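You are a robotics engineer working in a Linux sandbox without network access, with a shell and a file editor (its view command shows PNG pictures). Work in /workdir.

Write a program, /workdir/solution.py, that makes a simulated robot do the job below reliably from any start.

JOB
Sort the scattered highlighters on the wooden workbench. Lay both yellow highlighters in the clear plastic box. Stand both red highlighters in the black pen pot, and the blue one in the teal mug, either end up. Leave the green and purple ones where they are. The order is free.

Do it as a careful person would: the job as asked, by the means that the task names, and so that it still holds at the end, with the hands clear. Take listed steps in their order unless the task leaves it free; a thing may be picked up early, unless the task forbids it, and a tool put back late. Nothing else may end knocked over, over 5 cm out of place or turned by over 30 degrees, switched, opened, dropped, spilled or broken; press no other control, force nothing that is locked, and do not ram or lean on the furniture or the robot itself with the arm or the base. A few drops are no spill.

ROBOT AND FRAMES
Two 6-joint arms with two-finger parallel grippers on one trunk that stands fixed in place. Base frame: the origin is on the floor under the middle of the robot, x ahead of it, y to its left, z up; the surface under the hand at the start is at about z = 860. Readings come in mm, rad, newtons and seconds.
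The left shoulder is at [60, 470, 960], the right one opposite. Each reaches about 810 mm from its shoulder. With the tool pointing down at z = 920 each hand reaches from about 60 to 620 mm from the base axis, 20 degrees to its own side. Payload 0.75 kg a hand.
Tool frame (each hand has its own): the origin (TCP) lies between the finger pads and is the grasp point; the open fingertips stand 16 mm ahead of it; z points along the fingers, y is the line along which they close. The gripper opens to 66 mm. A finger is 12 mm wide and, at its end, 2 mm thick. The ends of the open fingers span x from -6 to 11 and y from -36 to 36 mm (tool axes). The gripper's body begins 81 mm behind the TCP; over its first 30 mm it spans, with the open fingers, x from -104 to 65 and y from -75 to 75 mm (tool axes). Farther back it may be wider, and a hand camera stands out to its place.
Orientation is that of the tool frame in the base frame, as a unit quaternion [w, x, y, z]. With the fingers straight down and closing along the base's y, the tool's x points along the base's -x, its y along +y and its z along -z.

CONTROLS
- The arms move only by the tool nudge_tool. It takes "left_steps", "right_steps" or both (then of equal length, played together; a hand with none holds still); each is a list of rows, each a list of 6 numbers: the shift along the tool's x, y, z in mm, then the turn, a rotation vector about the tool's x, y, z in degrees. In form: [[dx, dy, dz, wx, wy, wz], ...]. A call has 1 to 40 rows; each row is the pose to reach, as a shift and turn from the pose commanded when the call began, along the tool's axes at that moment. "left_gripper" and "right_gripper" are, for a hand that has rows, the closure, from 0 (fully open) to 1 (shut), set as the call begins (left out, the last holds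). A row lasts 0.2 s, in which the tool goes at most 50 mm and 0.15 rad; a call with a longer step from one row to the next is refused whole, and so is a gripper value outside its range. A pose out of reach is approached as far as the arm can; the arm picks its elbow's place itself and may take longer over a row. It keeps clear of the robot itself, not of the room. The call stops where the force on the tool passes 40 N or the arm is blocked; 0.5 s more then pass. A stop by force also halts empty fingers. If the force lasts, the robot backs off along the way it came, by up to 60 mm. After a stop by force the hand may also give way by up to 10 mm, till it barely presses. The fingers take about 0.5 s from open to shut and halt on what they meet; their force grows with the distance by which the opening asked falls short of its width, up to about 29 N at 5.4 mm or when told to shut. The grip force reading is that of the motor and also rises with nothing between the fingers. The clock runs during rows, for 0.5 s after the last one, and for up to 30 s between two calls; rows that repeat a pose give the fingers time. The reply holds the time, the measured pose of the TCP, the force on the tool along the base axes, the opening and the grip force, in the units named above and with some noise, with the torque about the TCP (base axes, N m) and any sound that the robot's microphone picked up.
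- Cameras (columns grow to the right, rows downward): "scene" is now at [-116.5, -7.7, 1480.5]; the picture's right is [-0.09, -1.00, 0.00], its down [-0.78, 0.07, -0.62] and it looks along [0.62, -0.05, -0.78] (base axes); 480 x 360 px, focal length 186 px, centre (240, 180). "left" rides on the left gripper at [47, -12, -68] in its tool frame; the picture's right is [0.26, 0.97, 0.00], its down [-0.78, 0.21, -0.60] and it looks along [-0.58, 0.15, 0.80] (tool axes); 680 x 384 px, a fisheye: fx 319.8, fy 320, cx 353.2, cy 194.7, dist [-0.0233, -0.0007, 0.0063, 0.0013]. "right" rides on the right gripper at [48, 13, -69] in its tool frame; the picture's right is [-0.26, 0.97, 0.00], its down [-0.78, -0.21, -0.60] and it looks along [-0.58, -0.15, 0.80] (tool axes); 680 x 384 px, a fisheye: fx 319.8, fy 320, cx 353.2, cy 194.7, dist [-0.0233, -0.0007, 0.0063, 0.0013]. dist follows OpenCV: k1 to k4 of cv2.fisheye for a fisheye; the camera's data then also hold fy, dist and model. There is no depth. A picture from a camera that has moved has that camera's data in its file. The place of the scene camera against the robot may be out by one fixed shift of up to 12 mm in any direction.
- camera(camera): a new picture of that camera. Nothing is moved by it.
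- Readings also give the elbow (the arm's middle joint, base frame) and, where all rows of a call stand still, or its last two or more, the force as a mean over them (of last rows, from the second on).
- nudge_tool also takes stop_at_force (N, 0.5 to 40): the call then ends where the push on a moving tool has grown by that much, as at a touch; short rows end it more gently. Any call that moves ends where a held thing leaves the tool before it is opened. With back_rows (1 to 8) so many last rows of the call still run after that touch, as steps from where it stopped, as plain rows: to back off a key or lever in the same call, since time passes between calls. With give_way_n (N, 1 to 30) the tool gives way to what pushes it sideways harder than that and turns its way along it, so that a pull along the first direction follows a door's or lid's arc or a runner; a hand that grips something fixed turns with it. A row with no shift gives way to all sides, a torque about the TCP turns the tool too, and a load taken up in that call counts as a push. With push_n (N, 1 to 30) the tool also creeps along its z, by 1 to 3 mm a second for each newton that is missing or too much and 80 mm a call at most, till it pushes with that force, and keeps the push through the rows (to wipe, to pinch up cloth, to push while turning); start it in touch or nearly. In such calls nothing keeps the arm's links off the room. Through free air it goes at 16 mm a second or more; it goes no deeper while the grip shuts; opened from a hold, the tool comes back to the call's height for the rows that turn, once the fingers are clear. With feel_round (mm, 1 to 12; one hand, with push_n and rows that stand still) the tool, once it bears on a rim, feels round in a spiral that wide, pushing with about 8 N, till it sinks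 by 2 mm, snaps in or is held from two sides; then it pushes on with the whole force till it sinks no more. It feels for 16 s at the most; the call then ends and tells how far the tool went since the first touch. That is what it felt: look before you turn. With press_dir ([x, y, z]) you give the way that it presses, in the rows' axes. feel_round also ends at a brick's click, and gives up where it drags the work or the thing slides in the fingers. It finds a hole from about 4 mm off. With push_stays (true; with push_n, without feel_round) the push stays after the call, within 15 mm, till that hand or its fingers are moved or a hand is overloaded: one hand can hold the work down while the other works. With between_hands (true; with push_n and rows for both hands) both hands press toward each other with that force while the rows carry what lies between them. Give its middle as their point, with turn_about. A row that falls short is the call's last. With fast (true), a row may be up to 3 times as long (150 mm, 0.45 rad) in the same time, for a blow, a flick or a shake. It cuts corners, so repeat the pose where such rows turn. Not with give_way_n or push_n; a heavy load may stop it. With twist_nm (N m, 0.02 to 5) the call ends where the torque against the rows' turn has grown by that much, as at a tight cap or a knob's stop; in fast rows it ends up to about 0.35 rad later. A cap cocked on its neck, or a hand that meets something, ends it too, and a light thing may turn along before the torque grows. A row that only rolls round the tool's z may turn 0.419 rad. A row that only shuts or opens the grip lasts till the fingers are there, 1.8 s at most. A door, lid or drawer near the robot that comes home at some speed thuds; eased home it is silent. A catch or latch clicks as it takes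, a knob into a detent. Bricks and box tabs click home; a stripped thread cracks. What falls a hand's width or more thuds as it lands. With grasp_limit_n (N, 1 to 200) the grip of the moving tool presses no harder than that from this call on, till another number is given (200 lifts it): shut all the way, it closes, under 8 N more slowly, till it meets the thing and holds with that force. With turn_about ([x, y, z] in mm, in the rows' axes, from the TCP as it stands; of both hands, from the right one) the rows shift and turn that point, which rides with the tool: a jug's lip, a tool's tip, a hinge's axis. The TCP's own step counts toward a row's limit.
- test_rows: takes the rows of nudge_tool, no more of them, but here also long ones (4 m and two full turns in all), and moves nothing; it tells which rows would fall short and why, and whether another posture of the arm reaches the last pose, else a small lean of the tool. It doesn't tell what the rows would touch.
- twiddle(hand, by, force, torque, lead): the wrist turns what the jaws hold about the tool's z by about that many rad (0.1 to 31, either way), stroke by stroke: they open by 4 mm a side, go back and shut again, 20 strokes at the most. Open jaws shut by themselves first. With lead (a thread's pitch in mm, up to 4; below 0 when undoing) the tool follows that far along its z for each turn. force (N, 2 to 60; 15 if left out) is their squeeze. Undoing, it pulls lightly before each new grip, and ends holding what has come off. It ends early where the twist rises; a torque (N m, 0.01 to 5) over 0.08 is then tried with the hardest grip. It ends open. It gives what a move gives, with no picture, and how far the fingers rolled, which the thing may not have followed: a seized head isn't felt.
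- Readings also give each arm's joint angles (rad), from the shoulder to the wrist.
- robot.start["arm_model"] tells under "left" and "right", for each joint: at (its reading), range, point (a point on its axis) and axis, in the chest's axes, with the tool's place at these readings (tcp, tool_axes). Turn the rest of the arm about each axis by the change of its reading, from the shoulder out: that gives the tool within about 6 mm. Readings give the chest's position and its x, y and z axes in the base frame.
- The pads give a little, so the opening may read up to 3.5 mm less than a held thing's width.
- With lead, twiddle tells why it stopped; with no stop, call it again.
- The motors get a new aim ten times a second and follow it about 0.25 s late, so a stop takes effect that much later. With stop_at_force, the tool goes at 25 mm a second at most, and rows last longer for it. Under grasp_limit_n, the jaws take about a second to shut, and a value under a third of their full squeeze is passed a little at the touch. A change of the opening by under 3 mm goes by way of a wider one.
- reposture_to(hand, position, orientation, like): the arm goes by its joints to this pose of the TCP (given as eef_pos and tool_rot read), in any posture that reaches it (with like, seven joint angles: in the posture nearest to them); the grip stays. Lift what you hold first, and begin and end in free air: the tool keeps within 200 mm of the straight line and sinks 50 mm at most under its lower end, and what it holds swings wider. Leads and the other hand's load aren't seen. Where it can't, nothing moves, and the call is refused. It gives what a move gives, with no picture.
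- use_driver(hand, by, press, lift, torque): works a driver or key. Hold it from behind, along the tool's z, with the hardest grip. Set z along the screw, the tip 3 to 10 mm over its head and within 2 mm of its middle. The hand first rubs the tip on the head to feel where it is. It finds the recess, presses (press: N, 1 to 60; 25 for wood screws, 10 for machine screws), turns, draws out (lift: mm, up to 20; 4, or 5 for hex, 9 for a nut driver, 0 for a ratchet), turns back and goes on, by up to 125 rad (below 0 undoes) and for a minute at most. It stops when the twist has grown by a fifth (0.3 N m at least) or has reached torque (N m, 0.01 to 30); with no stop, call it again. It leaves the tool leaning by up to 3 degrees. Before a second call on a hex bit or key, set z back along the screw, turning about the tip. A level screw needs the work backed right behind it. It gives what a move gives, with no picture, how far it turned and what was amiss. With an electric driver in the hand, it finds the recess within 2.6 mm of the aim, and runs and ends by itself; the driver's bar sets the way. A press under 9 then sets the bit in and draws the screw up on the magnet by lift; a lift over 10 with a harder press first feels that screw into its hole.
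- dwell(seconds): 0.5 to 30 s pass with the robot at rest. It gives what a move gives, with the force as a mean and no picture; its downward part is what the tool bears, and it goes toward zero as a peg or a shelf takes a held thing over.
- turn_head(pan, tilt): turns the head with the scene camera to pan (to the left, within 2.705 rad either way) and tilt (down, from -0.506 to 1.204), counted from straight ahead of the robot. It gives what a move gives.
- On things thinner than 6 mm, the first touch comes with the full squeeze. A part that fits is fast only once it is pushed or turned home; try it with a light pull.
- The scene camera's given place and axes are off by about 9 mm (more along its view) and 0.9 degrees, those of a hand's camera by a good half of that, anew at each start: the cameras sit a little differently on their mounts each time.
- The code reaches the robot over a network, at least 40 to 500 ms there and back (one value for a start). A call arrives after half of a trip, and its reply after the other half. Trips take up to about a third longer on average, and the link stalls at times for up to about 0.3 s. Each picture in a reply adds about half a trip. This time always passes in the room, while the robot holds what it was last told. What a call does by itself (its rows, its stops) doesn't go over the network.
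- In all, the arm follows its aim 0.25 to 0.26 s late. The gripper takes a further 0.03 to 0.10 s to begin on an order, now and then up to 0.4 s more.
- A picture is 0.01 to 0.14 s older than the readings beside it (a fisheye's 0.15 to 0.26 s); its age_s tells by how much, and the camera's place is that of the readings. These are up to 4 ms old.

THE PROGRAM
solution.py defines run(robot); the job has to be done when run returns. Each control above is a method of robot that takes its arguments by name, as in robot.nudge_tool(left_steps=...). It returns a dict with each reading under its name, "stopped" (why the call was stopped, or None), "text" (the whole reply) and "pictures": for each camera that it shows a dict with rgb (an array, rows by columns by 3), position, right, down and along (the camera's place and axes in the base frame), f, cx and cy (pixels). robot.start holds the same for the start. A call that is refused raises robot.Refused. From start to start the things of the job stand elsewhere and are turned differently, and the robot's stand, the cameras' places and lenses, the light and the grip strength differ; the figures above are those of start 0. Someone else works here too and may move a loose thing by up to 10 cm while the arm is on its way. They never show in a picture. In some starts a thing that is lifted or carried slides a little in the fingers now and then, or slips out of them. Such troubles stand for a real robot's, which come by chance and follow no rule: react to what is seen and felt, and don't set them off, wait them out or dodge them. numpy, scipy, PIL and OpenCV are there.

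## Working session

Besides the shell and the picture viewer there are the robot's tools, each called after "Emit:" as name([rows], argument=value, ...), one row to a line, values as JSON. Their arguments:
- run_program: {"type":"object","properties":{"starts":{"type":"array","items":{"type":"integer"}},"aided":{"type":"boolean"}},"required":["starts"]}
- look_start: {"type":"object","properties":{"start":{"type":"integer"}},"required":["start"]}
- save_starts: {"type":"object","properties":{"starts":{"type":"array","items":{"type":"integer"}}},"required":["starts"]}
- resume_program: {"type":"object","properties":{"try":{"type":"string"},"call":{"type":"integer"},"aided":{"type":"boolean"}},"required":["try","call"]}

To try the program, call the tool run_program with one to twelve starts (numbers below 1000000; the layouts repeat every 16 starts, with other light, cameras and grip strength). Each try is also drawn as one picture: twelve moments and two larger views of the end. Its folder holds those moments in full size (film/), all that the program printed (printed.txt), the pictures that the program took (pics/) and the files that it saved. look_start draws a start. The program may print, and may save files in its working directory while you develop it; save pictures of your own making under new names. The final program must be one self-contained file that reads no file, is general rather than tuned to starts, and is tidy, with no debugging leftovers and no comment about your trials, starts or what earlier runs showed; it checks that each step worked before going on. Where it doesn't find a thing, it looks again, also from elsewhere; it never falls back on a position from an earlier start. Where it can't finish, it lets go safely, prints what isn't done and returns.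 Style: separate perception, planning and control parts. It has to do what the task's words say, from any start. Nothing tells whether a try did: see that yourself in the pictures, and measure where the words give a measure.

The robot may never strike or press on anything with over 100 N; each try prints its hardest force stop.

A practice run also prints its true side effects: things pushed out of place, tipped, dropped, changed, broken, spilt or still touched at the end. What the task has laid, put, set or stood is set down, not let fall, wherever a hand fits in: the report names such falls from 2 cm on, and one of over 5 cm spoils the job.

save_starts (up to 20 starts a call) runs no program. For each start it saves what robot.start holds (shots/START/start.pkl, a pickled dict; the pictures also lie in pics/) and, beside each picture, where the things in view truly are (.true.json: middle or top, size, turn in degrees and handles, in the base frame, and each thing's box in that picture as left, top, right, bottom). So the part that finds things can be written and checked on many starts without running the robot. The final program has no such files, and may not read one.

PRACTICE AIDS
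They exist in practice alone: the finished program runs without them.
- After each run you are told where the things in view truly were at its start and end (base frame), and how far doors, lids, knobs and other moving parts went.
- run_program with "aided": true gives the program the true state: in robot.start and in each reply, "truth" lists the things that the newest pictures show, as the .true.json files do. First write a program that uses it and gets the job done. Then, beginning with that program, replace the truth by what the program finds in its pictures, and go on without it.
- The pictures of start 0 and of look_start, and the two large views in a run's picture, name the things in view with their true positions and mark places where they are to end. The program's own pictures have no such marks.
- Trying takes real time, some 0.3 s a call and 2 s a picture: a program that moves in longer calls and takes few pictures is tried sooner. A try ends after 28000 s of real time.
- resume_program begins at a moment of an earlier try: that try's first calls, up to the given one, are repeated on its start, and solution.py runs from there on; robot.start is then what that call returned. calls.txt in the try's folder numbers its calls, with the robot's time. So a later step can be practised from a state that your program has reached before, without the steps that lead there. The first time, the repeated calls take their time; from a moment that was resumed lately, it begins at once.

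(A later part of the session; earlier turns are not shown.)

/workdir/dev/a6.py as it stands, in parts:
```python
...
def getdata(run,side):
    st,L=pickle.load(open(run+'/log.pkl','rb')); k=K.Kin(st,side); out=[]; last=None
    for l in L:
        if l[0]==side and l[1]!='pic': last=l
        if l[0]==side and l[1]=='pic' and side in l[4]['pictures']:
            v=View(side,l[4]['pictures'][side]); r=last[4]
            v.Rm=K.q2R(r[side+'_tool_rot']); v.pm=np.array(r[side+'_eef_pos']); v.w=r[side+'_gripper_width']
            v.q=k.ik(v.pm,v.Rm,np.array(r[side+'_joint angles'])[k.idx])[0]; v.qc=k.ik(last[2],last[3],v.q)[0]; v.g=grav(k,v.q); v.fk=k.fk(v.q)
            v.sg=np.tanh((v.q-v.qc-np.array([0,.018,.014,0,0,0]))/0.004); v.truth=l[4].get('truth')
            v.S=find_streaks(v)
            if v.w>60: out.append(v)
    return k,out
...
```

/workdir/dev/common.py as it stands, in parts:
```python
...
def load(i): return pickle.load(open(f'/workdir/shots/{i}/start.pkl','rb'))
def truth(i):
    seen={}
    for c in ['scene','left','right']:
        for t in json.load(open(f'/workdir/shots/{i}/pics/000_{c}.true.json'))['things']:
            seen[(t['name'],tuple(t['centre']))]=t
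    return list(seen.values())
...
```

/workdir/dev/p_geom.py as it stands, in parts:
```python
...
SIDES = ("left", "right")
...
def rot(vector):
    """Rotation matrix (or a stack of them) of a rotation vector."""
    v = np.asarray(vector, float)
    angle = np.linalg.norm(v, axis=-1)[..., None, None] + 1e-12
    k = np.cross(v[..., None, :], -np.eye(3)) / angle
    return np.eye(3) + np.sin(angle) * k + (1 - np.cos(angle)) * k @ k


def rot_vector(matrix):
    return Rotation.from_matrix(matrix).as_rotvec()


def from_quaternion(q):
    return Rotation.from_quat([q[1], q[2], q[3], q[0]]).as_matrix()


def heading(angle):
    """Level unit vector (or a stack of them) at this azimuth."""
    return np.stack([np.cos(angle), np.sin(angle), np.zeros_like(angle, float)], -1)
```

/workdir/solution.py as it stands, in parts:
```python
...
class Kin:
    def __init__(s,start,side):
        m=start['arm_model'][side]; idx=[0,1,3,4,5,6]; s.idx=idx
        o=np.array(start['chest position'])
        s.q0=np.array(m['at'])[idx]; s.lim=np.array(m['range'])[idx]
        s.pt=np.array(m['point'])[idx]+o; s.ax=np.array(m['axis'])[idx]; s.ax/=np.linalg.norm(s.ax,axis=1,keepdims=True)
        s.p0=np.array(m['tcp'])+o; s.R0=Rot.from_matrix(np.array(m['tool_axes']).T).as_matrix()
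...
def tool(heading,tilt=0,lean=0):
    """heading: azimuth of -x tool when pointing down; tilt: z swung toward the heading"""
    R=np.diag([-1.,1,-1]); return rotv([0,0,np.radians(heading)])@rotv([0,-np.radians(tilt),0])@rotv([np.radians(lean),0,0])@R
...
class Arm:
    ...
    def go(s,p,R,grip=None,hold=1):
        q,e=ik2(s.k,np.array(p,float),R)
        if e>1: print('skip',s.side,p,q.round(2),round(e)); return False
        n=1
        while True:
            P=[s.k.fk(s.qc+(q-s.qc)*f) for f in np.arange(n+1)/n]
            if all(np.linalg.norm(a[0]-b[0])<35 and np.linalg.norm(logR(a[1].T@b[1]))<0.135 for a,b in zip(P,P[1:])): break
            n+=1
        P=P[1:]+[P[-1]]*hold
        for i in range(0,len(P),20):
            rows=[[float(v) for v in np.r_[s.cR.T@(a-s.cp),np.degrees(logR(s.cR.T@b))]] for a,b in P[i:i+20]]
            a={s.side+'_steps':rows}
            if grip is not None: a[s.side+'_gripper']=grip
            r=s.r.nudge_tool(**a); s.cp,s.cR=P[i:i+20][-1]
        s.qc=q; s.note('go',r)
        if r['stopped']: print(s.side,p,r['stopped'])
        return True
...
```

View /tmp/a.png

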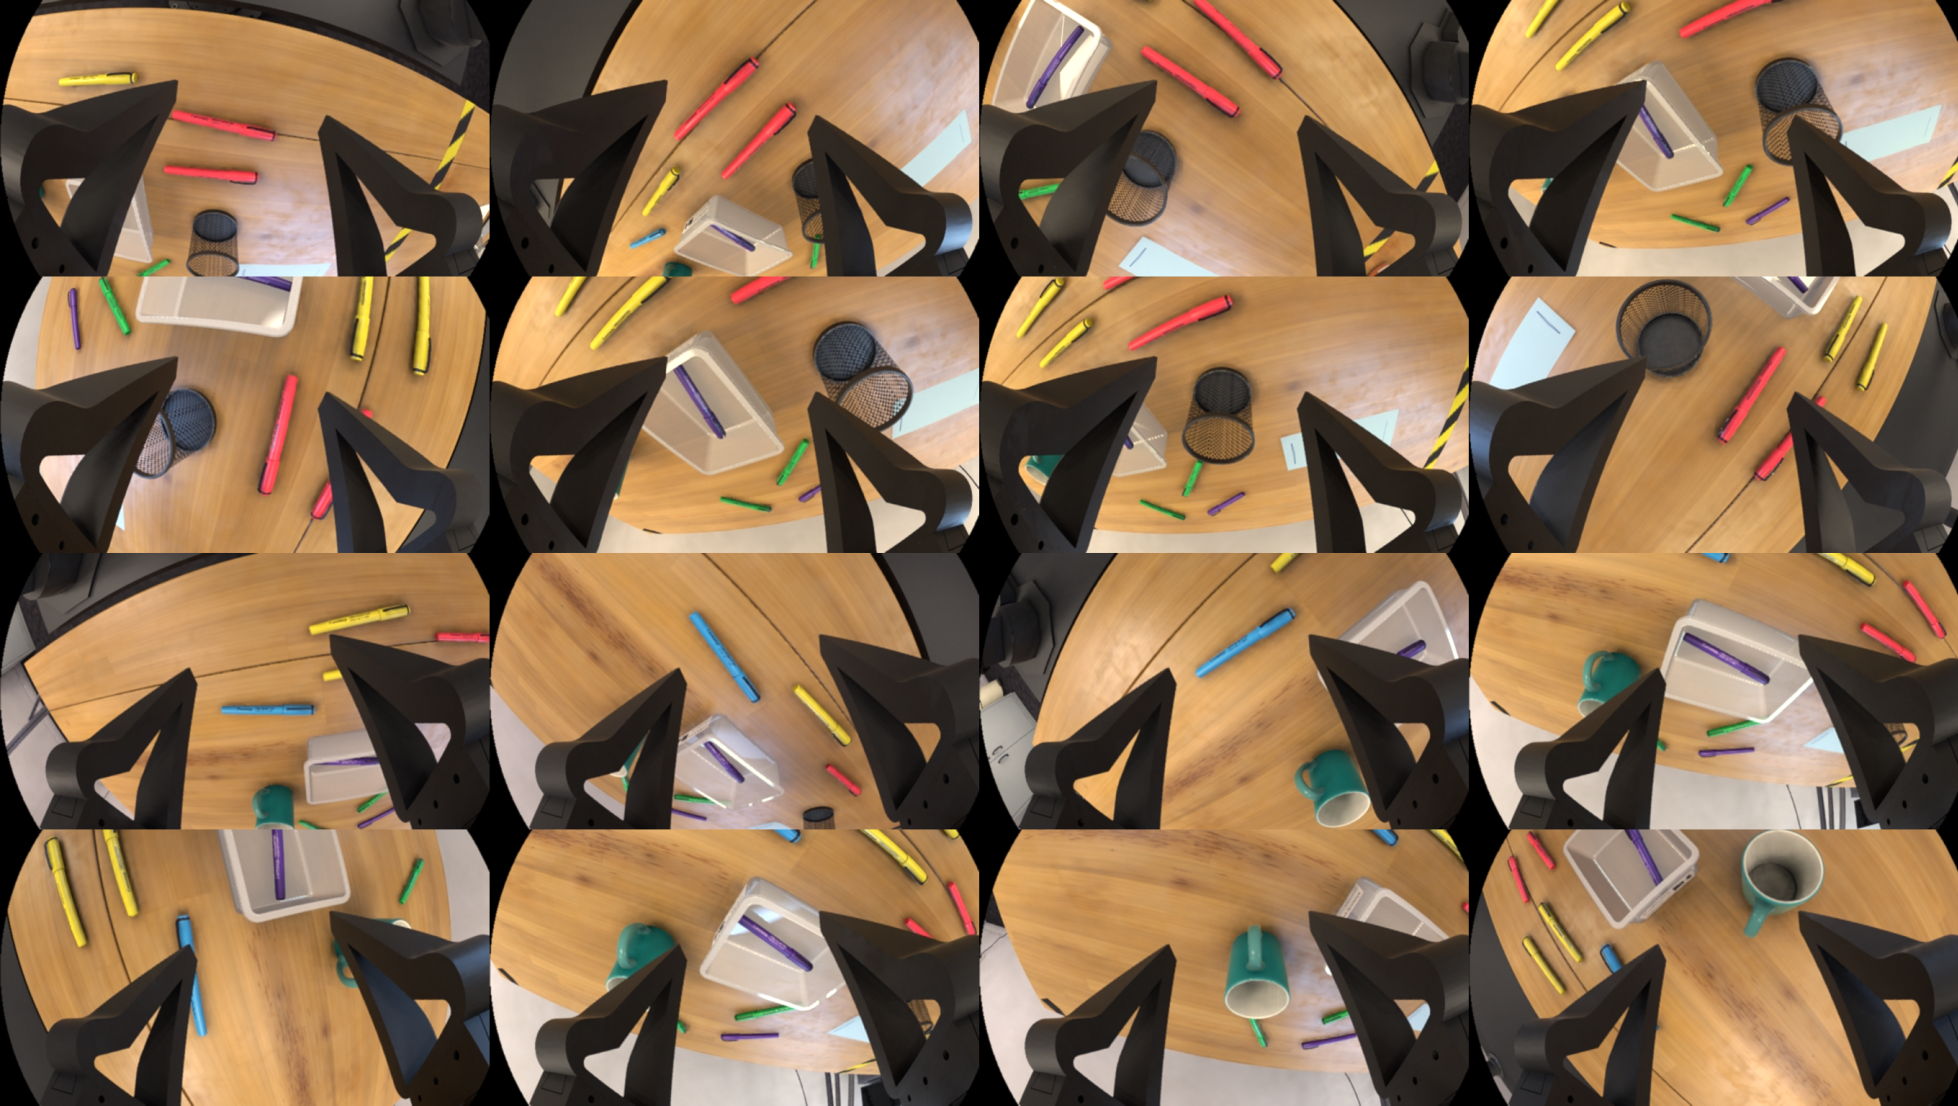

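View /tmp/b.png

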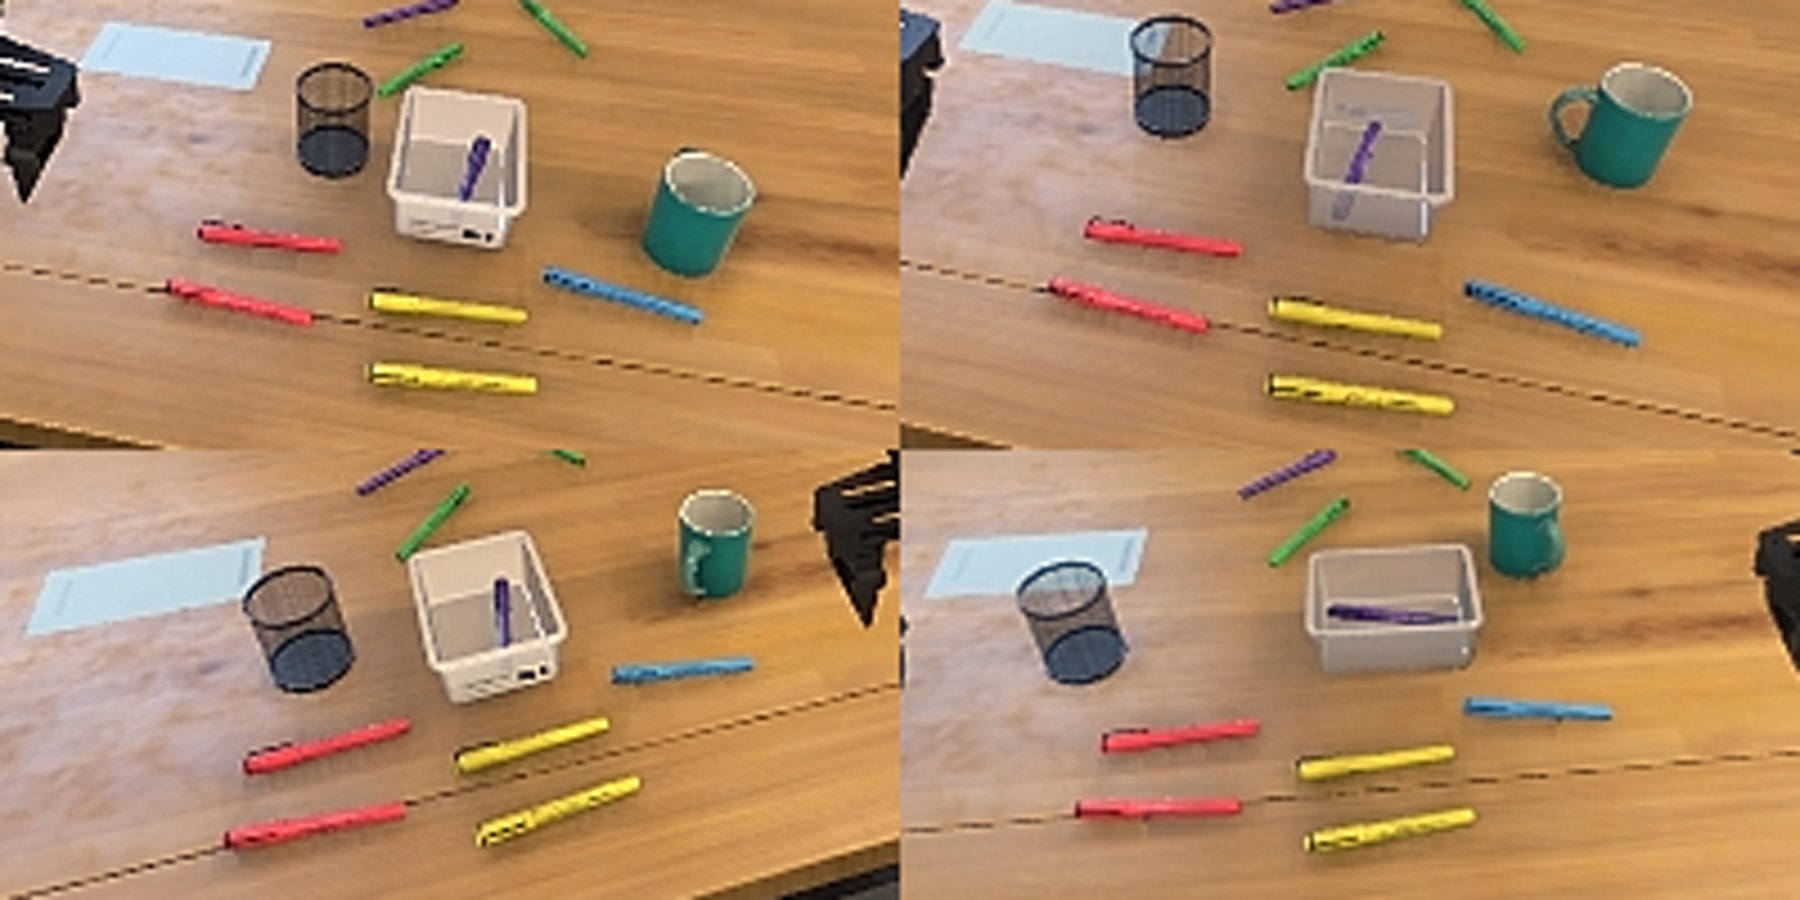

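```bash
cd /workdir/dev; cat > p_kin.py <<'E'
from p_geom import *
# ----------------------------------------------------------------------------
# The arms' kinematics
# ----------------------------------------------------------------------------
LEAST_ELBOW_BEND, LEAST_WRIST_BEND, JOINT_RESERVE = 0.28, 0.30, 0.07


def about(axis, angle):
    """Rotation (or a stack of them) about the base's x, y or z axis, given as 0, 1 or 2."""
    angle = np.asarray(angle, float)
    i, j = (axis + 1) % 3, (axis + 2) % 3
    R = np.zeros(angle.shape + (3, 3))
    R[..., axis, axis] = 1
    R[..., i, i] = R[..., j, j] = np.cos(angle)
    R[..., j, i] = np.sin(angle)
    R[..., i, j] = -np.sin(angle)
    return R


def turned(R, vectors):
    return (R @ np.asarray(vectors, float)[..., None])[..., 0]


def inverted(R):
    return np.swapaxes(R, -1, -2)


class ArmModel:
    """One arm: a pan, two pitches and a roll-pitch-roll wrist. Poses are pairs (R, p).

    `error` is what the readings don't tell: six joint offsets, then turn and shift of the
    arm's stand, then turn and shift of the hand camera on its mount.
    """

    SPREAD = np.r_[np.radians([1.5, 0.5, 0.5, 6, 2, 3] + [0.6] * 3), [7] * 3,
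                   np.radians([0.6] * 3), [6] * 3]

    def __init__(self, start, side):
        model = start["arm_model"][side]
        shoulder, elbow, wrist = np.array(model["point"], float)[[1, 3, 5]]
        self.outward = np.sign(shoulder[1])
        self.sign = np.array([1, 0, 0, 1, 0, 1]) * (np.sign(model["axis"][0][2]) - 1) + 1
        self.shoulder = shoulder + start["chest position"]
        self.upper, self.fore, self.hand = np.linalg.norm(
            [elbow - shoulder, wrist - elbow, model["tcp"] - wrist], axis=1)
        forward = heading(self.sign[0] * model["at"][0]) @ (elbow - shoulder)
        self.crook = np.arctan2(forward, (elbow - shoulder)[2]) - model["at"][1]
        self.low, self.high = np.array(model["range"], float)[[0, 1, 3, 4, 5, 6]].T
        self.low += JOINT_RESERVE
        self.high -= JOINT_RESERVE
        self.low[[2, 4]] = self.crook + LEAST_ELBOW_BEND, LEAST_WRIST_BEND
        self.error = np.zeros(len(self.SPREAD))

    def read_links(self, q):
        """Elbow, wrist and tool orientation as the motors would report them."""
        pan = about(2, q[..., 0])
        elbow = self.shoulder + self.upper * (pan @ about(1, q[..., 1] + self.crook))[..., 2]
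        fore = pan @ about(1, q[..., 1] + q[..., 2])
        R = fore @ about(2, q[..., 3]) @ about(1, q[..., 4]) @ about(2, q[..., 5])
        return elbow, elbow + self.fore * fore[..., 2], R

    def read_pose(self, q):
        _, wrist, R = self.read_links(q)
        return R, wrist + self.hand * R[..., 2]

    def read_joints(self, R, p):
        """Inverse of read_pose, elbow up; out of reach the elbow comes out straight."""
        x, y, z = np.moveaxis(p - self.hand * R[..., 2] - self.shoulder, -1, 0)
        pan, out = np.arctan2(y, x), np.hypot(x, y)
        cosine = (out ** 2 + z ** 2 - self.upper ** 2 - self.fore ** 2) / (2 * self.upper * self.fore)
        bend = np.arccos(np.clip(cosine, -1, 1))
        rise = np.arctan2(out, z) - np.arctan2(self.fore * np.sin(bend),
                                               self.upper + self.fore * np.cos(bend))
        W = inverted(about(2, pan) @ about(1, rise + bend)) @ R
        return np.stack([pan, rise - self.crook, bend + self.crook,
                         np.arctan2(W[..., 1, 2], W[..., 0, 2]),
                         np.arccos(np.clip(W[..., 2, 2], -1, 1)),
                         np.arctan2(W[..., 2, 1], -W[..., 2, 0])], -1)

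    def pose(self, q, error=None):
        """True pose of the tool at these joint readings."""
        error = self.error if error is None else error
        R, p = self.read_pose(q + error[:6])
        stand = rot(error[6:9])
        return stand @ R, (p - self.shoulder) @ stand.T + self.shoulder + error[9:12]

    def joints(self, R, p):
        """Joint readings at which the tool truly has this pose."""
        stand = rot(self.error[6:9])
        p = (p - self.shoulder - self.error[9:12]) @ stand + self.shoulder
        q = self.read_joints(stand.T @ R, p) - self.error[:6]
        return (q + np.pi) % (2 * np.pi) - np.pi

    def reserve(self, q):
        """Least angle to a joint's limit; below zero the pose can't be reached."""
        return np.minimum(q - self.low, self.high - q).min(-1)

    def camera_pose(self, q, mount, error=None):
        """True pose of the hand camera, whose reported pose in the tool frame is `mount`."""
        error = self.error if error is None else error
        R, p = self.pose(q, error)
        return R @ rot(error[12:15]) @ mount[0], p + turned(R, mount[1] + error[15:18])


def tool_down(azimuth, tilt=0.0):
    """Fingers down, the tool's -x toward the azimuth, then swung that way by tilt (degrees)."""
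    return about(2, np.radians(azimuth)) @ about(1, np.pi - np.radians(tilt))
E
cat > p_arm.py <<'E'
from p_kin import *
# ----------------------------------------------------------------------------
# Control: moving one arm
# ----------------------------------------------------------------------------
FULL_OPENING = 66.0
BRISK, STEADY, GENTLE = 32.0, 14.0, 6.0  # mm a row


class Stopped(Exception):
    """A move ended early, or a step did not turn out as it should."""


class Arm:
    """Drives an arm along joint paths and makes up for its joints' friction and sag."""

    FRICTION = np.array([2.5, 16.0, 6.5, 4.0, 4.0, 4.5]) / 1000  # half the dead band (rad)

    def __init__(self, robot, side):
        self.robot, self.side = robot, side
        self.model = ArmModel(robot.start, side)
        self._read(robot.start)
        self.command = self.q.copy()
        self.command_known = False
        self.way = np.zeros(6)  # the direction in which each joint last moved
        self.sag = np.array([0.0, 20.0, 6.0, 0.0, 0.0, 0.0]) / 1000

    def _read(self, reply):
        self.q = self.model.read_joints(from_quaternion(reply[self.side + "_tool_rot"]),
                                        np.array(reply[self.side + "_eef_pos"], float))
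        self.opening = reply[self.side + "_gripper_width"]

    @property
    def pose(self):
        return self.model.pose(self.q)

    def anchor(self):
        """Give an absolute command near the present pose, since rows count from the command."""
        if not self.command_known:
            R, p = self.model.read_pose(self.command)
            x, y, z, w = Rotation.from_matrix(R).as_quat().tolist()
            like = np.insert(self.model.sign * self.command, 2, 0).tolist()
            self._read(self.robot.reposture_to(hand=self.side, position=p.tolist(),
                                               orientation=[w, x, y, z], like=like))
            self.command_known = True

    def _divide(self, path, step, turn):
        """The path after its first point, cut so that no piece is longer than these."""
        pieces = []
        for a, b in zip(path, path[1:]):
            R, p = self.model.read_pose(np.linspace(a, b, 9))
            shift = np.linalg.norm(np.diff(p, axis=0), axis=1).max() / step
            swing = np.linalg.norm(rot_vector(inverted(R[:-1]) @ R[1:]), axis=1).max() / turn
            pieces += list(np.linspace(a, b, int(8 * max(shift, swing)) + 2)[1:])
        return pieces

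    def _play(self, commands, **options):
        for first in range(0, len(commands), 40):
            batch = np.array(commands[first:first + 40])
            R0, p0 = self.model.read_pose(self.command)
            R, p = self.model.read_pose(batch)
            rows = np.c_[(p - p0) @ R0, np.degrees(rot_vector(R0.T @ R))]
            reply = self.robot.nudge_tool(**{self.side + "_steps": rows.tolist()}, **options)
            self._read(reply)
            self.command = batch[-1]
            if reply["stopped"]:
                self.command, self.command_known = self.q - self.sag, False
                self.way = np.zeros(6)
                raise Stopped(f"the {self.side} arm stopped: {reply['stopped']}")

    def _closure(self, opening):
        return {} if opening is None else {self.side + "_gripper": 1 - opening / FULL_OPENING}

    def follow(self, path, speed=BRISK, opening=None, touching=False):
        """Move through these joint readings; `touching` if the move may end in contact."""
        commands, last = [self.command], self.q
        for q in self._divide([self.q, *path], speed, speed / 280):
            moves = np.abs(q - last) > 0.001
            self.way = np.where(moves, np.sign(q - last), self.way)
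            last = np.where(moves, q, last)
            commands.append(q - self.sag + self.FRICTION * self.way)
        self._play(self._divide(commands, 47, 0.14) + commands[-1:], **self._closure(opening))
        if not touching:
            self.sag = self.q - self.command + self.FRICTION * self.way

    def settle(self, q, tolerance=1.2):
        """Correct what is left between the joints and their goal."""
        for _ in range(4):
            if np.linalg.norm(self.model.pose(q)[1] - self.pose[1]) > tolerance:
                self.follow([q], GENTLE)

    def grip(self, opening):
        self._play([self.command] * 4, **self._closure(opening))
E
cat > build.py <<'E'
import sys,re
def build(parts,extra='',out='/workdir/solution.py'):
    txt=[]
    for p in parts:
        s=open(f'/workdir/dev/{p}.py').read()
        s=re.sub(r'^from p_\w+ import \*\n','',s,flags=re.M)
        txt.append(s.strip('\n'))
    open(out,'w').write('\n\n\n'.join(txt)+'\n'+extra)
REC='''

import pickle, time as _time
class _Rec:
    def __init__(s,r): s._r=r; s.start=r.start; s.Refused=r.Refused; s.log=[]
    def __getattr__(s,n):
        f=getattr(s._r,n)
        def g(**k):
            r=f(**k); s.log.append((n,k,r)); return r
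        return g
_run=run
def run(robot):
    r=_Rec(robot)
    try: _run(r)
    finally: pickle.dump((robot.start,r.log),open('log.pkl','wb'))
'''
E
cat > x_survey.py <<'E'
from p_arm import *
SURVEY=[(260,130,1080,0,-10),(330,200,1060,-60,0),(400,200,1060,-110,-10),(430,130,1070,-35,10),(420,150,1070,30,-20),(330,100,1060,90,-30),(330,60,1060,45,-10)]
def run(robot):
    robot.turn_head(pan=0,tilt=0.6)
    A=[Arm(robot,s) for s in SIDES]
    def J(a,x,y,z,h,t): return a.model.joints(tool_down(h*a.model.outward,t),np.array([x,y*a.model.outward,z],float))
    for a in A:
        a.anchor(); a.follow([J(a,220,370,1100,0,0)])
    robot.camera(camera='scene')
    for a in A:
        for s in SURVEY+[(400,200,960,-90,30),(400,200,900,-90,30),(400,200,930,-90,30),(400,200,920,-90,30),(470,80,1080,120,-40),(520,60,1040,130,-55),(560,30,1040,130,-55),(500,100,1080,-30,30),(580,100,1080,-35,55)]:
            q=J(a,*s)
            if a.model.reserve(q)<0: print('skip',s,q.round(2)); continue
            try:
                a.follow([q]); e=[(a.pose[1]-a.model.pose(q)[1]).round(1)]
                if s not in SURVEY:
                    for i in range(3): a.follow([q],GENTLE); e.append((a.pose[1]-a.model.pose(q)[1]).round(1))
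                    print(a.side,s,q[2].round(2),*e,(a.sag*1000).round())
            except Stopped as x: print(x)
            robot.camera(camera=a.side)
        a.follow([J(a,220,370,1100,0,0)]); robot.camera(camera='scene')
E
python - <<'E'
from p_arm import *
import common as C, kin as K
from build import *
st=C.load(3)
for s in SIDES:
    m=ArmModel(st,s); print(m.sign,m.shoulder,m.upper,m.fore,m.hand,m.crook)
    q=m.read_joints(from_quaternion(st[s+'_tool_rot']),np.array(st[s+'_eef_pos'])); print(q*m.sign,st[s+'_joint angles'],st[s+'_tool_rot'],st[s+'_eef_pos'])
    m.error=np.random.randn(18)*m.SPREAD; print(m.joints(*m.pose(q))-q, np.abs(tool_down(30,20)-K.tool(30,20)).max())
build(['p_geom','p_kin','p_arm','x_survey'],REC)
for i in range(16):
    T=C.truth(i); print(i,[(t['name'][:3],t['centre'][:2],t['yaw']) for t in T if t['name'] in('mug','pen pot','plastic box')])
E
```

```text
[-1.  1.  1. -1.  1. -1.] [ 60.1 469.8 959.9] 305.8954886885389 299.94762876208904 199.8125121207378 0.19601903268685522
[1.04570161e+00 2.82460793e-01 9.02224863e-01 1.81188791e-04
 1.96856756e+00 1.04377082e+00] [1.045, 0.283, 0.0, 0.904, 0.0, 1.967, 1.044] [-0.003, 0.001, 1.0, 0.005] [268.8, 109.5, 1144.6]
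[ 6.66133815e-16 -2.77555756e-16  4.44089210e-16 -2.30392962e-17
 -6.66133815e-16  4.44089210e-16] 2.220446049250313e-16
[1. 1. 1. 1. 1. 1.] [  60.1 -470.2  959.9] 305.88917927903236 299.92067284533755 199.709263680982 0.1960284385559511
[ 1.04364047e+00  2.31457156e-01  9.77256324e-01 -6.09082703e-04
  1.94180529e+00  1.04342218e+00] [1.044, 0.232, 0.0, 0.977, 0.0, 1.943, 1.042] [-0.002, 0.0, 1.0, -0.004] [264.2, -119.8, 1144.8]
[ 0.00000000e+00  4.44089210e-16 -1.11022302e-16  4.05491613e-17
  2.22044605e-16  4.44089210e-16] 2.220446049250313e-16
0 [('pla', [588.0, -6.0], -90.0), ('pen', [579.0, 260.0], 163.0), ('mug', [575.0, -285.0], 39.0)]
1 [('pla', [538.0, -6.0], -90.0), ('pen', [569.0, 132.0], 132.0), ('mug', [514.0, -232.0], 3.0)]
2 [('pla', [556.0, -87.0], -84.0), ('pen', [523.0, 161.0], -55.0), ('mug', [690.0, -227.0], -170.0)]
3 [('pla', [557.0, 29.0], -102.0), ('pen', [603.0, 179.0], 152.0), ('mug', [626.0, -169.0], 65.0)]
4 [('pla', [553.0, -45.0], -91.0), ('pen', [530.0, 226.0], -109.0), ('mug', [574.0, -370.0], -164.0)]
5 [('pla', [558.0, -7.0], 92.0), ('pen', [609.0, 209.0], -178.0), ('mug', [635.0, -223.0], 90.0)]
6 [('pla', [525.0, -40.0], -86.0), ('pen', [542.0, 139.0], 5.0), ('mug', [536.0, -285.0], 136.0)]
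7 [('pla', [523.0, -7.0], -1.0), ('pen', [525.0, 162.0], 2.0), ('mug', [542.0, -222.0], 133.0)]
8 [('pla', [578.0, 40.0], -172.0), ('pen', [605.0, 308.0], 132.0), ('mug', [509.0, -174.0], 73.0)]
9 [('pla', [545.0, -79.0], 0.0), ('pen', [533.0, 256.0], 81.0), ('mug', [612.0, -295.0], -116.0)]
10 [('pla', [550.0, -39.0], -1.0), ('pen', [548.0, 282.0], -113.0), ('mug', [642.0, -203.0], -158.0)]
11 [('pla', [532.0, 12.0], 96.0), ('pen', [557.0, 172.0], -143.0), ('mug', [725.0, -169.0], 6.0)]
12 [('pla', [556.0, -53.0], 89.0), ('pen', [582.0, 83.0], 148.0), ('mug', [523.0, -278.0], -80.0)]
13 [('pla', [562.0, -11.0], -97.0), ('pen', [664.0, 178.0], -83.0), ('mug', [665.0, -257.0], 74.0)]
14 [('pla', [564.0, -79.0], -92.0), ('pen', [538.0, 192.0], -180.0), ('mug', [551.0, -316.0], -83.0)]
15 [('pla', [556.0, -21.0], 100.0), ('pen', [550.0, 259.0], 129.0), ('mug', [540.0, -201.0], -136.0)]
```

Emit:
run_program(starts=[0,2,3,4,7,8,9,11,12,13,14,15], aided=true)

```text
start 0: the program ran to its end; ended at 165 s after 128 calls; force stops 0; side effects: none; picture: runs/005_start0/film.png
truly, at the start (base frame, mm): highlighter middle [426.0, -16.0, 867.0], turned 5.0 degrees; plastic box middle [588.0, -6.0, 893.0], turned -90.0 degrees; highlighter middle [353.0, -26.0, 867.0], turned 5.0 degrees; highlighter middle [394.0, 174.0, 867.0], turned -5.0 degrees; pen pot middle [579.0, 260.0, 909.0], turned 163.0 degrees; highlighter middle [475.0, 164.0, 867.0], turned 5.0 degrees; highlighter middle [470.0, -176.0, 867.0], turned -10.0 degrees; mug middle [575.0, -285.0, 907.0], turned 39.0 degrees; highlighter cap middle [346.0, 29.0, 870.0], turned 5.0 degrees; highlighter cap middle [423.0, 40.0, 870.0], turned 5.0 degrees; highlighter cap middle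 [397.0, 230.0, 870.0], turned -5.0 degrees; highlighter cap middle [477.0, -121.0, 870.0], turned -10.0 degrees; highlighter cap middle [473.0, 220.0, 870.0], turned 5.0 degrees; highlighter middle [581.0, -19.0, 871.0], turned -102.0 degrees
truly, at the end (base frame, mm): highlighter middle [426.0, -16.0, 867.0], turned 5.0 degrees; plastic box middle [588.0, -6.0, 893.0], turned -90.0 degrees; highlighter middle [353.0, -26.0, 867.0], turned 5.0 degrees; highlighter middle [394.0, 174.0, 867.0], turned -5.0 degrees; pen pot middle [579.0, 260.0, 909.0], turned 163.0 degrees; highlighter middle [475.0, 164.0, 867.0], turned 5.0 degrees; highlighter middle [470.0, -176.0, 867.0], turned -10.0 degrees; mug middle [575.0, -285.0, 907.0], turned 39.0 degrees; highlighter cap middle [397.0, 230.0, 870.0], turned -5.0 degrees; highlighter cap middle [473.0, 220.0, 870.0], turned 5.0 degrees; highlighter cap middle [346.0, 29.0, 870.0], turned 5.0 degrees; highlighter cap middle [477.0, -121.0, 870.0], turned -10.0 degrees
left (400, 200, 960, -90, 30) 1.82 [ 1.4 -2.9  2.4] [ 0.5 -0.2  0.1] [0.5 0.8 1.1] [-1.   0.6  0.1] [ 0. 18. -1.  9.  6.  2.]
left (400, 200, 900, -90, 30) 1.91 [-0.3  0.1 -0.9] [-1.7  1.6 -1.8] [ 0.8 -0.6 -0.1] [-0.4  0.8  0.4] [ 2. 18.  8.  8.  3. -3.]
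left (400, 200, 930, -90, 30) 1.87 [-0.6 -0.7 -0.2] [1.6 0.6 1.6] [ 0.7  0.2 -0.7] [-0.9 -0.1  0.3] [ 3. 17.  7.  6.  3. -1.]
left (400, 200, 920, -90, 30) 1.88 [ 1.7 -0.9  1.1] [-1.5  0.8 -1.7] [ 1.7 -1.6  0.5] [-1.3  0.9 -0.7] [ 3. 22.  3.  5.  4. -5.]
left (470, 80, 1080, 120, -40) 1.27 [-2.7 -0.4 -3.3] [0.2 0.  1.6] [ 1.1 -0.1  0.8] [-1.7 -0.3 -2.1] [-1. 21. 10.  4.  7.  0.]
left (520, 60, 1040, 130, -55) 1.43 [2.3 0.1 2.3] [ 0.1  0.1 -0.8] [-0.6 -0.7 -0.7] [ 0.2 -0.2 -0.5] [-1. 25.  8. -2. -4. -4.]
left (560, 30, 1040, 130, -55) 1.13 [ 0.3  0.8 -0.2] [ 0.4 -1.7  1.4] [-1.2  0.3 -3.2] [ 0.5  0.4 -0.5] [ -2.  31.  -0.  11.   9. -10.]
left (500, 100, 1080, -30, 30) 0.98 [-0.3 -0.3 -1.2] [-0.2 -0.2 -0.3] [-0.1  0.2  1.4] [-0.9 -0.3  1.5] [ 0. 28.  1. -3. 10. -2.]
left (580, 100, 1080, -35, 55) 1.21 [-0.7 -0.6 -2.2] [-0.5  0.7 -1. ] [-0.2  0.6 -0.2] [0.9 0.5 2.8] [-0. 24.  8.  5.  7. -9.]
right (400, 200, 960, -90, 30) 1.82 [-2.   1.  -0.2] [-0.1 -1.3 -0.5] [1.4 1.1 1. ] [-0.4 -1.9 -0.8] [-1. 20.  6. -8.  2.  0.]
right (400, 200, 900, -90, 30) 1.91 [1.3 0.6 0.2] [-0.6 -0.6 -1. ] [-0.   0.5  0.8] [-1.3  0.7  0. ] [ 1. 19.  8. -2. -2. -3.]
right (400, 200, 930, -90, 30) 1.87 [-0.8 -1.4 -0.8] [-0.  -0.3  0.8] [0.1 1.  0. ] [-0.1 -0.7 -0.4] [ 2. 15. 14. -7. -6.  5.]
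right (400, 200, 920, -90, 30) 1.88 [0.9 0.4 0.9] [ 0.2 -0.3 -0.5] [0.  1.2 0.2] [0.3 0.5 0.7] [ 0. 20.  5.  1.  1. -7.]
right (470, 80, 1080, 120, -40) 1.27 [ 0.5 -1.8 -2.8] [0.6 2.9 2.6] [-0.5 -1.3 -1.2] [-0.3  0.6 -2.1] [ 2. 26.  5. -3.  2.  1.]
right (520, 60, 1040, 130, -55) 1.43 [ 0.8 -0.4  1.4] [ 1.1 -1.  -1.4] [-0.8  0.3 -0.6] [-0.4  0.3 -0.6] [-1. 27.  5.  6.  4. -9.]
right (560, 30, 1040, 130, -55) 1.13 [-1.1 -0.4  2.8] [ 0.3  0.6 -0.5] [-0.2 -0.5 -2.7] [ 0.5 -0.5 -0.4] [-2. 27.  5.  1. 11. -2.]
right (500, 100, 1080, -30, 30) 0.98 [0.8 1.4 0.9] [-1.2  1.2 -2.1] [ 0.3 -0.9  5.1] [-0.1  1.2 -0.9] [ 3. 26.  1. -3.  3.  7.]
right (580, 100, 1080, -35, 55) 1.21 [ 0.5  1.1 -6.1] [-0.6 -1.3  0.9] [-0.2 -1.5  1.4] [-0.5  0.2  2.9] [ 3. 22.  8. -7.  3.  3.]

start 2: the program ran to its end; ended at 173 s after 128 calls; force stops 0; side effects: none; picture: runs/005_start2/film.png
truly, at the start (base frame, mm): highlighter middle [376.0, -66.0, 867.0], turned 5.0 degrees; plastic box middle [556.0, -87.0, 893.0], turned -84.0 degrees; highlighter middle [303.0, -76.0, 867.0], turned 5.0 degrees; highlighter middle [344.0, 124.0, 867.0], turned -5.0 degrees; pen pot middle [523.0, 161.0, 909.0], turned -55.0 degrees; highlighter middle [425.0, 114.0, 867.0], turned 5.0 degrees; highlighter middle [420.0, -226.0, 867.0], turned -10.0 degrees; mug middle [690.0, -227.0, 907.0], turned -170.0 degrees; highlighter cap middle [296.0, -21.0, 870.0], turned 5.0 degrees; highlighter cap middle [427.0, -171.0, 870.0], turned -10.0 degrees; highlighter cap middle [347.0, 180.0, 870.0], turned -5.0 degrees; highlighter cap middle [373.0, -10.0, 870.0], turned 5.0 degrees; highlighter cap middle [423.0, 170.0, 870.0], turned 5.0 degrees; highlighter middle [550.0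, -101.0, 871.0], turned -97.0 degrees; highlighter cap middle [605.0, -105.0, 874.0], turned -97.0 degrees
truly, at the end (base frame, mm): highlighter middle [376.0, -66.0, 867.0], turned 5.0 degrees; plastic box middle [556.0, -87.0, 893.0], turned -84.0 degrees; highlighter middle [303.0, -76.0, 867.0], turned 5.0 degrees; highlighter middle [344.0, 124.0, 867.0], turned -5.0 degrees; pen pot middle [523.0, 161.0, 909.0], turned -55.0 degrees; highlighter middle [425.0, 114.0, 867.0], turned 5.0 degrees; highlighter middle [420.0, -226.0, 867.0], turned -10.0 degrees; mug middle [690.0, -227.0, 907.0], turned -170.0 degrees; highlighter cap middle [347.0, 180.0, 870.0], turned -5.0 degrees; highlighter cap middle [423.0, 170.0, 870.0], turned 5.0 degrees; highlighter cap middle [427.0, -171.0, 870.0], turned -10.0 degrees; highlighter cap middle [296.0, -21.0, 870.0], turned 5.0 degrees
left (400, 200, 960, -90, 30) 1.82 [ 1.6 -0.7  2.7] [-0.2  1.3 -1.3] [-0.6  0.2 -0.3] [ 0.4 -1.2  1.6] [-1. 17.  7.  4. -3. -2.]
left (400, 200, 900, -90, 30) 1.91 [0.5 0.4 0.5] [-1.4  0.2 -2.6] [ 0.1 -0.5  0.8] [1.1 0.4 0.9] [ 1. 17.  9. -1. -5.  9.]
left (400, 200, 930, -90, 30) 1.87 [-1.2  0.2 -1.6] [ 0.7 -0.1  0.8] [ 0.3 -0.8  1.1] [ 0.1  0.  -0.3] [ 2. 20.  6. -5. -0.  9.]
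left (400, 200, 920, -90, 30) 1.88 [-0.6  0.  -0.2] [-0.7 -0.3 -0.8] [1.4 0.3 1.6] [-0.4 -0.9  1.1] [-2. 17.  4.  0. -0.  5.]
left (470, 80, 1080, 120, -40) 1.26 [ 0.2  2.8 -5.2] [-0.3 -0.6 -2.5] [ 0.3 -0.6  1.7] [ 0.5 -0.3  0.2] [-1. 21. 11.  7. -2. -7.]
left (520, 60, 1040, 130, -55) 1.43 [-0.7 -0.9  3.3] [ 1.3  1.8 -0.2] [-1.8 -2.1 -0.5] [ 0.4  1.8 -3.1] [-0. 21.  9.  7. 10. -4.]
left (560, 30, 1040, 130, -55) 1.13 [-0.4 -0.2 -0.1] [1.4 0.1 1.1] [-0.3 -0.5 -0.8] [-0.1 -0.3  0.3] [ 0. 24.  6. -2.  7. -3.]
left (500, 100, 1080, -30, 30) 0.98 [ 0.6 -1.  -3.1] [-0.7 -0.3  0.9] [0.4 1.  2.1] [-0.7 -1.7  1.1] [-3. 21.  9. -1. -3.  4.]
left (580, 100, 1080, -35, 55) 1.21 [ 1.4  0.5 -4.7] [ 0.2  0.6 -0.1] [-0.5 -0.5  0.4] [ 0.4 -0.2  1.6] [-0. 29.  3. -5.  3.  7.]
right (400, 200, 960, -90, 30) 1.82 [0.8 1.6 1. ] [ 0.1 -0.3  0.9] [ 0.8 -0.5  0.2] [-1.6  0.3 -0.2] [ 1. 16.  9. -1. -3. -4.]
right (400, 200, 900, -90, 30) 1.91 [ 1.9 -0.6  1.3] [-0.2  1.2 -0.4] [-0.4 -0.1 -1.4] [-1.3 -1.6 -1.7] [ 1. 19. 10. -6. -5.  5.]
right (400, 200, 930, -90, 30) 1.87 [-1.1 -0.3 -0.2] [ 1.9 -1.   1.4] [-0.3  2.2  1.6] [-1.2 -0.  -0.6] [ 1. 16.  9.  1.  1. -3.]
right (400, 200, 920, -90, 30) 1.88 [ 1.6 -0.4  0.1] [ 0.2  0.6 -0.4] [-0.6 -0.5 -0.8] [-1.  -0.5 -0.6] [-0. 18. 12. -1. -4.  1.]
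right (470, 80, 1080, 120, -40) 1.26 [-1.4 -1.  -2.1] [0.7 2.  1.3] [ 0.6 -1.1 -0.7] [-0.1  2.1  0.2] [ 2. 25.  4.  3.  1. -6.]
right (520, 60, 1040, 130, -55) 1.43 [ 0.1 -1.2  2.9] [ 0.9 -0.5 -1.2] [-1.5  0.3 -3.3] [ 0.3  0.3 -0.4] [-0. 26.  6.  3.  7. -2.]
right (560, 30, 1040, 130, -55) 1.13 [ 1.  -1.7  1.1] [-0.1  0.2  1.1] [-0.3  1.5  0.8] [-0.4 -0.7 -1.7] [  1.  24.   5. -14.   8.  12.]
right (500, 100, 1080, -30, 30) 0.98 [-0.3  2.6 -3.4] [-0.3 -0.7  0.4] [ 1.   0.5 -0.2] [-0.1 -0.6  0.6] [-0. 25. 13. -3. -6. -1.]
right (580, 100, 1080, -35, 55) 1.21 [-0.2  1.6 -2.4] [0.1 0.1 0.1] [ 0.3 -1.2 -0.5] [-0.6 -0.5 -1.1] [-1. 29. 13.  1.  2. -2.]

start 3: the program ran to its end; ended at 181 s after 128 calls; force stops 0; side effects: none; picture: runs/005_start3/film.png
truly, at the start (base frame, mm): highlighter middle [376.0, -16.0, 867.0], turned 5.0 degrees; plastic box middle [557.0, 29.0, 893.0], turned -102.0 degrees; highlighter middle [303.0, -26.0, 867.0], turned 5.0 degrees; highlighter middle [344.0, 174.0, 867.0], turned -5.0 degrees; pen pot middle [603.0, 179.0, 909.0], turned 152.0 degrees; highlighter middle [425.0, 164.0, 867.0], turned 5.0 degrees; highlighter middle [420.0, -176.0, 867.0], turned -10.0 degrees; mug middle [626.0, -169.0, 907.0], turned 65.0 degrees; highlighter cap middle [296.0, 29.0, 870.0], turned 5.0 degrees; highlighter cap middle [373.0, 40.0, 870.0], turned 5.0 degrees; highlighter cap middle [347.0, 230.0, 870.0], turned -5.0 degrees; highlighter cap middle [427.0, -121.0, 870.0], turned -10.0 degrees; highlighter cap middle [423.0, 220.0, 870.0], turned 5.0 degrees; highlighter middle [547.0, 17.0, 871.0], turned -115.0 degrees; highlighter cap middle [598.0, -3.0, 874.0], turned -115.0 degrees
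truly, at the end (base frame, mm): highlighter middle [376.0, -16.0, 867.0], turned 5.0 degrees; plastic box middle [557.0, 29.0, 893.0], turned -102.0 degrees; highlighter middle [303.0, -26.0, 867.0], turned 5.0 degrees; highlighter middle [344.0, 174.0, 867.0], turned -5.0 degrees; pen pot middle [603.0, 179.0, 909.0], turned 152.0 degrees; highlighter middle [425.0, 164.0, 867.0], turned 5.0 degrees; highlighter middle [420.0, -176.0, 867.0], turned -10.0 degrees; mug middle [626.0, -169.0, 907.0], turned 65.0 degrees; highlighter cap middle [347.0, 230.0, 870.0], turned -5.0 degrees; highlighter cap middle [423.0, 220.0, 870.0], turned 5.0 degrees; highlighter cap middle [427.0, -121.0, 870.0], turned -10.0 degrees; highlighter cap middle [296.0, 29.0, 870.0], turned 5.0 degrees; highlighter cap middle [373.0, 40.0, 870.0], turned 5.0 degrees
left (400, 200, 960, -90, 30) 1.82 [ 0.4 -0.3 -0.1] [ 0.5 -0.3  0.2] [-0.1  0.2 -0.3] [-0.2  0.4  0.6] [ 0. 19.  8.  3. -1. -1.]
left (400, 200, 900, -90, 30) 1.91 [0.7 0.4 1.8] [-0.2 -1.1 -0.5] [-0.5  0.3 -1.9] [-1.4  0.3 -0.7] [-0. 21.  9.  2.  2. -2.]
left (400, 200, 930, -90, 30) 1.87 [ 0.4  0.2 -0.5] [0.6 0.4 0.2] [0.5 0.3 1.8] [ 0.7 -0.8  1. ] [ 1. 19.  2.  5.  3. -4.]
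left (400, 200, 920, -90, 30) 1.88 [0.7 0.3 0.4] [-1.5 -1.  -0.6] [ 0.2  1.5 -0.7] [ 1.4 -0.7 -0.4] [ 2. 20.  7. -1. -7.  3.]
left (470, 80, 1080, 120, -40) 1.27 [-2.9  1.  -3.5] [ 1.  -1.1  2.2] [ 0.1  0.6 -0.8] [-0.4  0.5 -0.7] [ 1. 21.  9.  1.  7.  0.]
left (520, 60, 1040, 130, -55) 1.43 [ 0.7 -1.9  3.4] [-0.   1.3 -2. ] [-0.8 -0.6 -2. ] [-0.7 -0.3 -0.1] [ -3.  23.   7.  14.   5. -15.]
left (560, 30, 1040, 130, -55) 1.13 [-0.3  1.7  0.2] [ 0.8 -0.3  1.4] [-0.5 -2.4 -0.6] [ 0.9  1.3 -5.3] [-1. 29. 11.  4. -0.  2.]
left (500, 100, 1080, -30, 30) 0.98 [-0.4 -1.3  0.3] [-0.6  0.4  2.2] [0.4 0.4 0.3] [-0.3 -0.1 -0.3] [-1. 24. 11. -1. -1. -4.]
left (580, 100, 1080, -35, 55) 1.21 [ 1.  -0.6 -3.4] [0.  0.4 0.1] [-0.4  0.3  0.5] [0.2 0.6 1.6] [ 1. 29.  5. -7.  8. 10.]
right (400, 200, 960, -90, 30) 1.82 [-0.2  0.1  0.4] [ 0.3 -1.7 -0.5] [-0.5  1.3  1. ] [ 0.  -0.5 -0.9] [-2. 21.  6. -3.  3. -2.]
right (400, 200, 900, -90, 30) 1.91 [ 1.5 -0.1  1.3] [-1.3  0.4 -1.7] [0.3 1.3 1.7] [-0.1 -1.5 -1.6] [-1. 21.  7. -3. -1. -1.]
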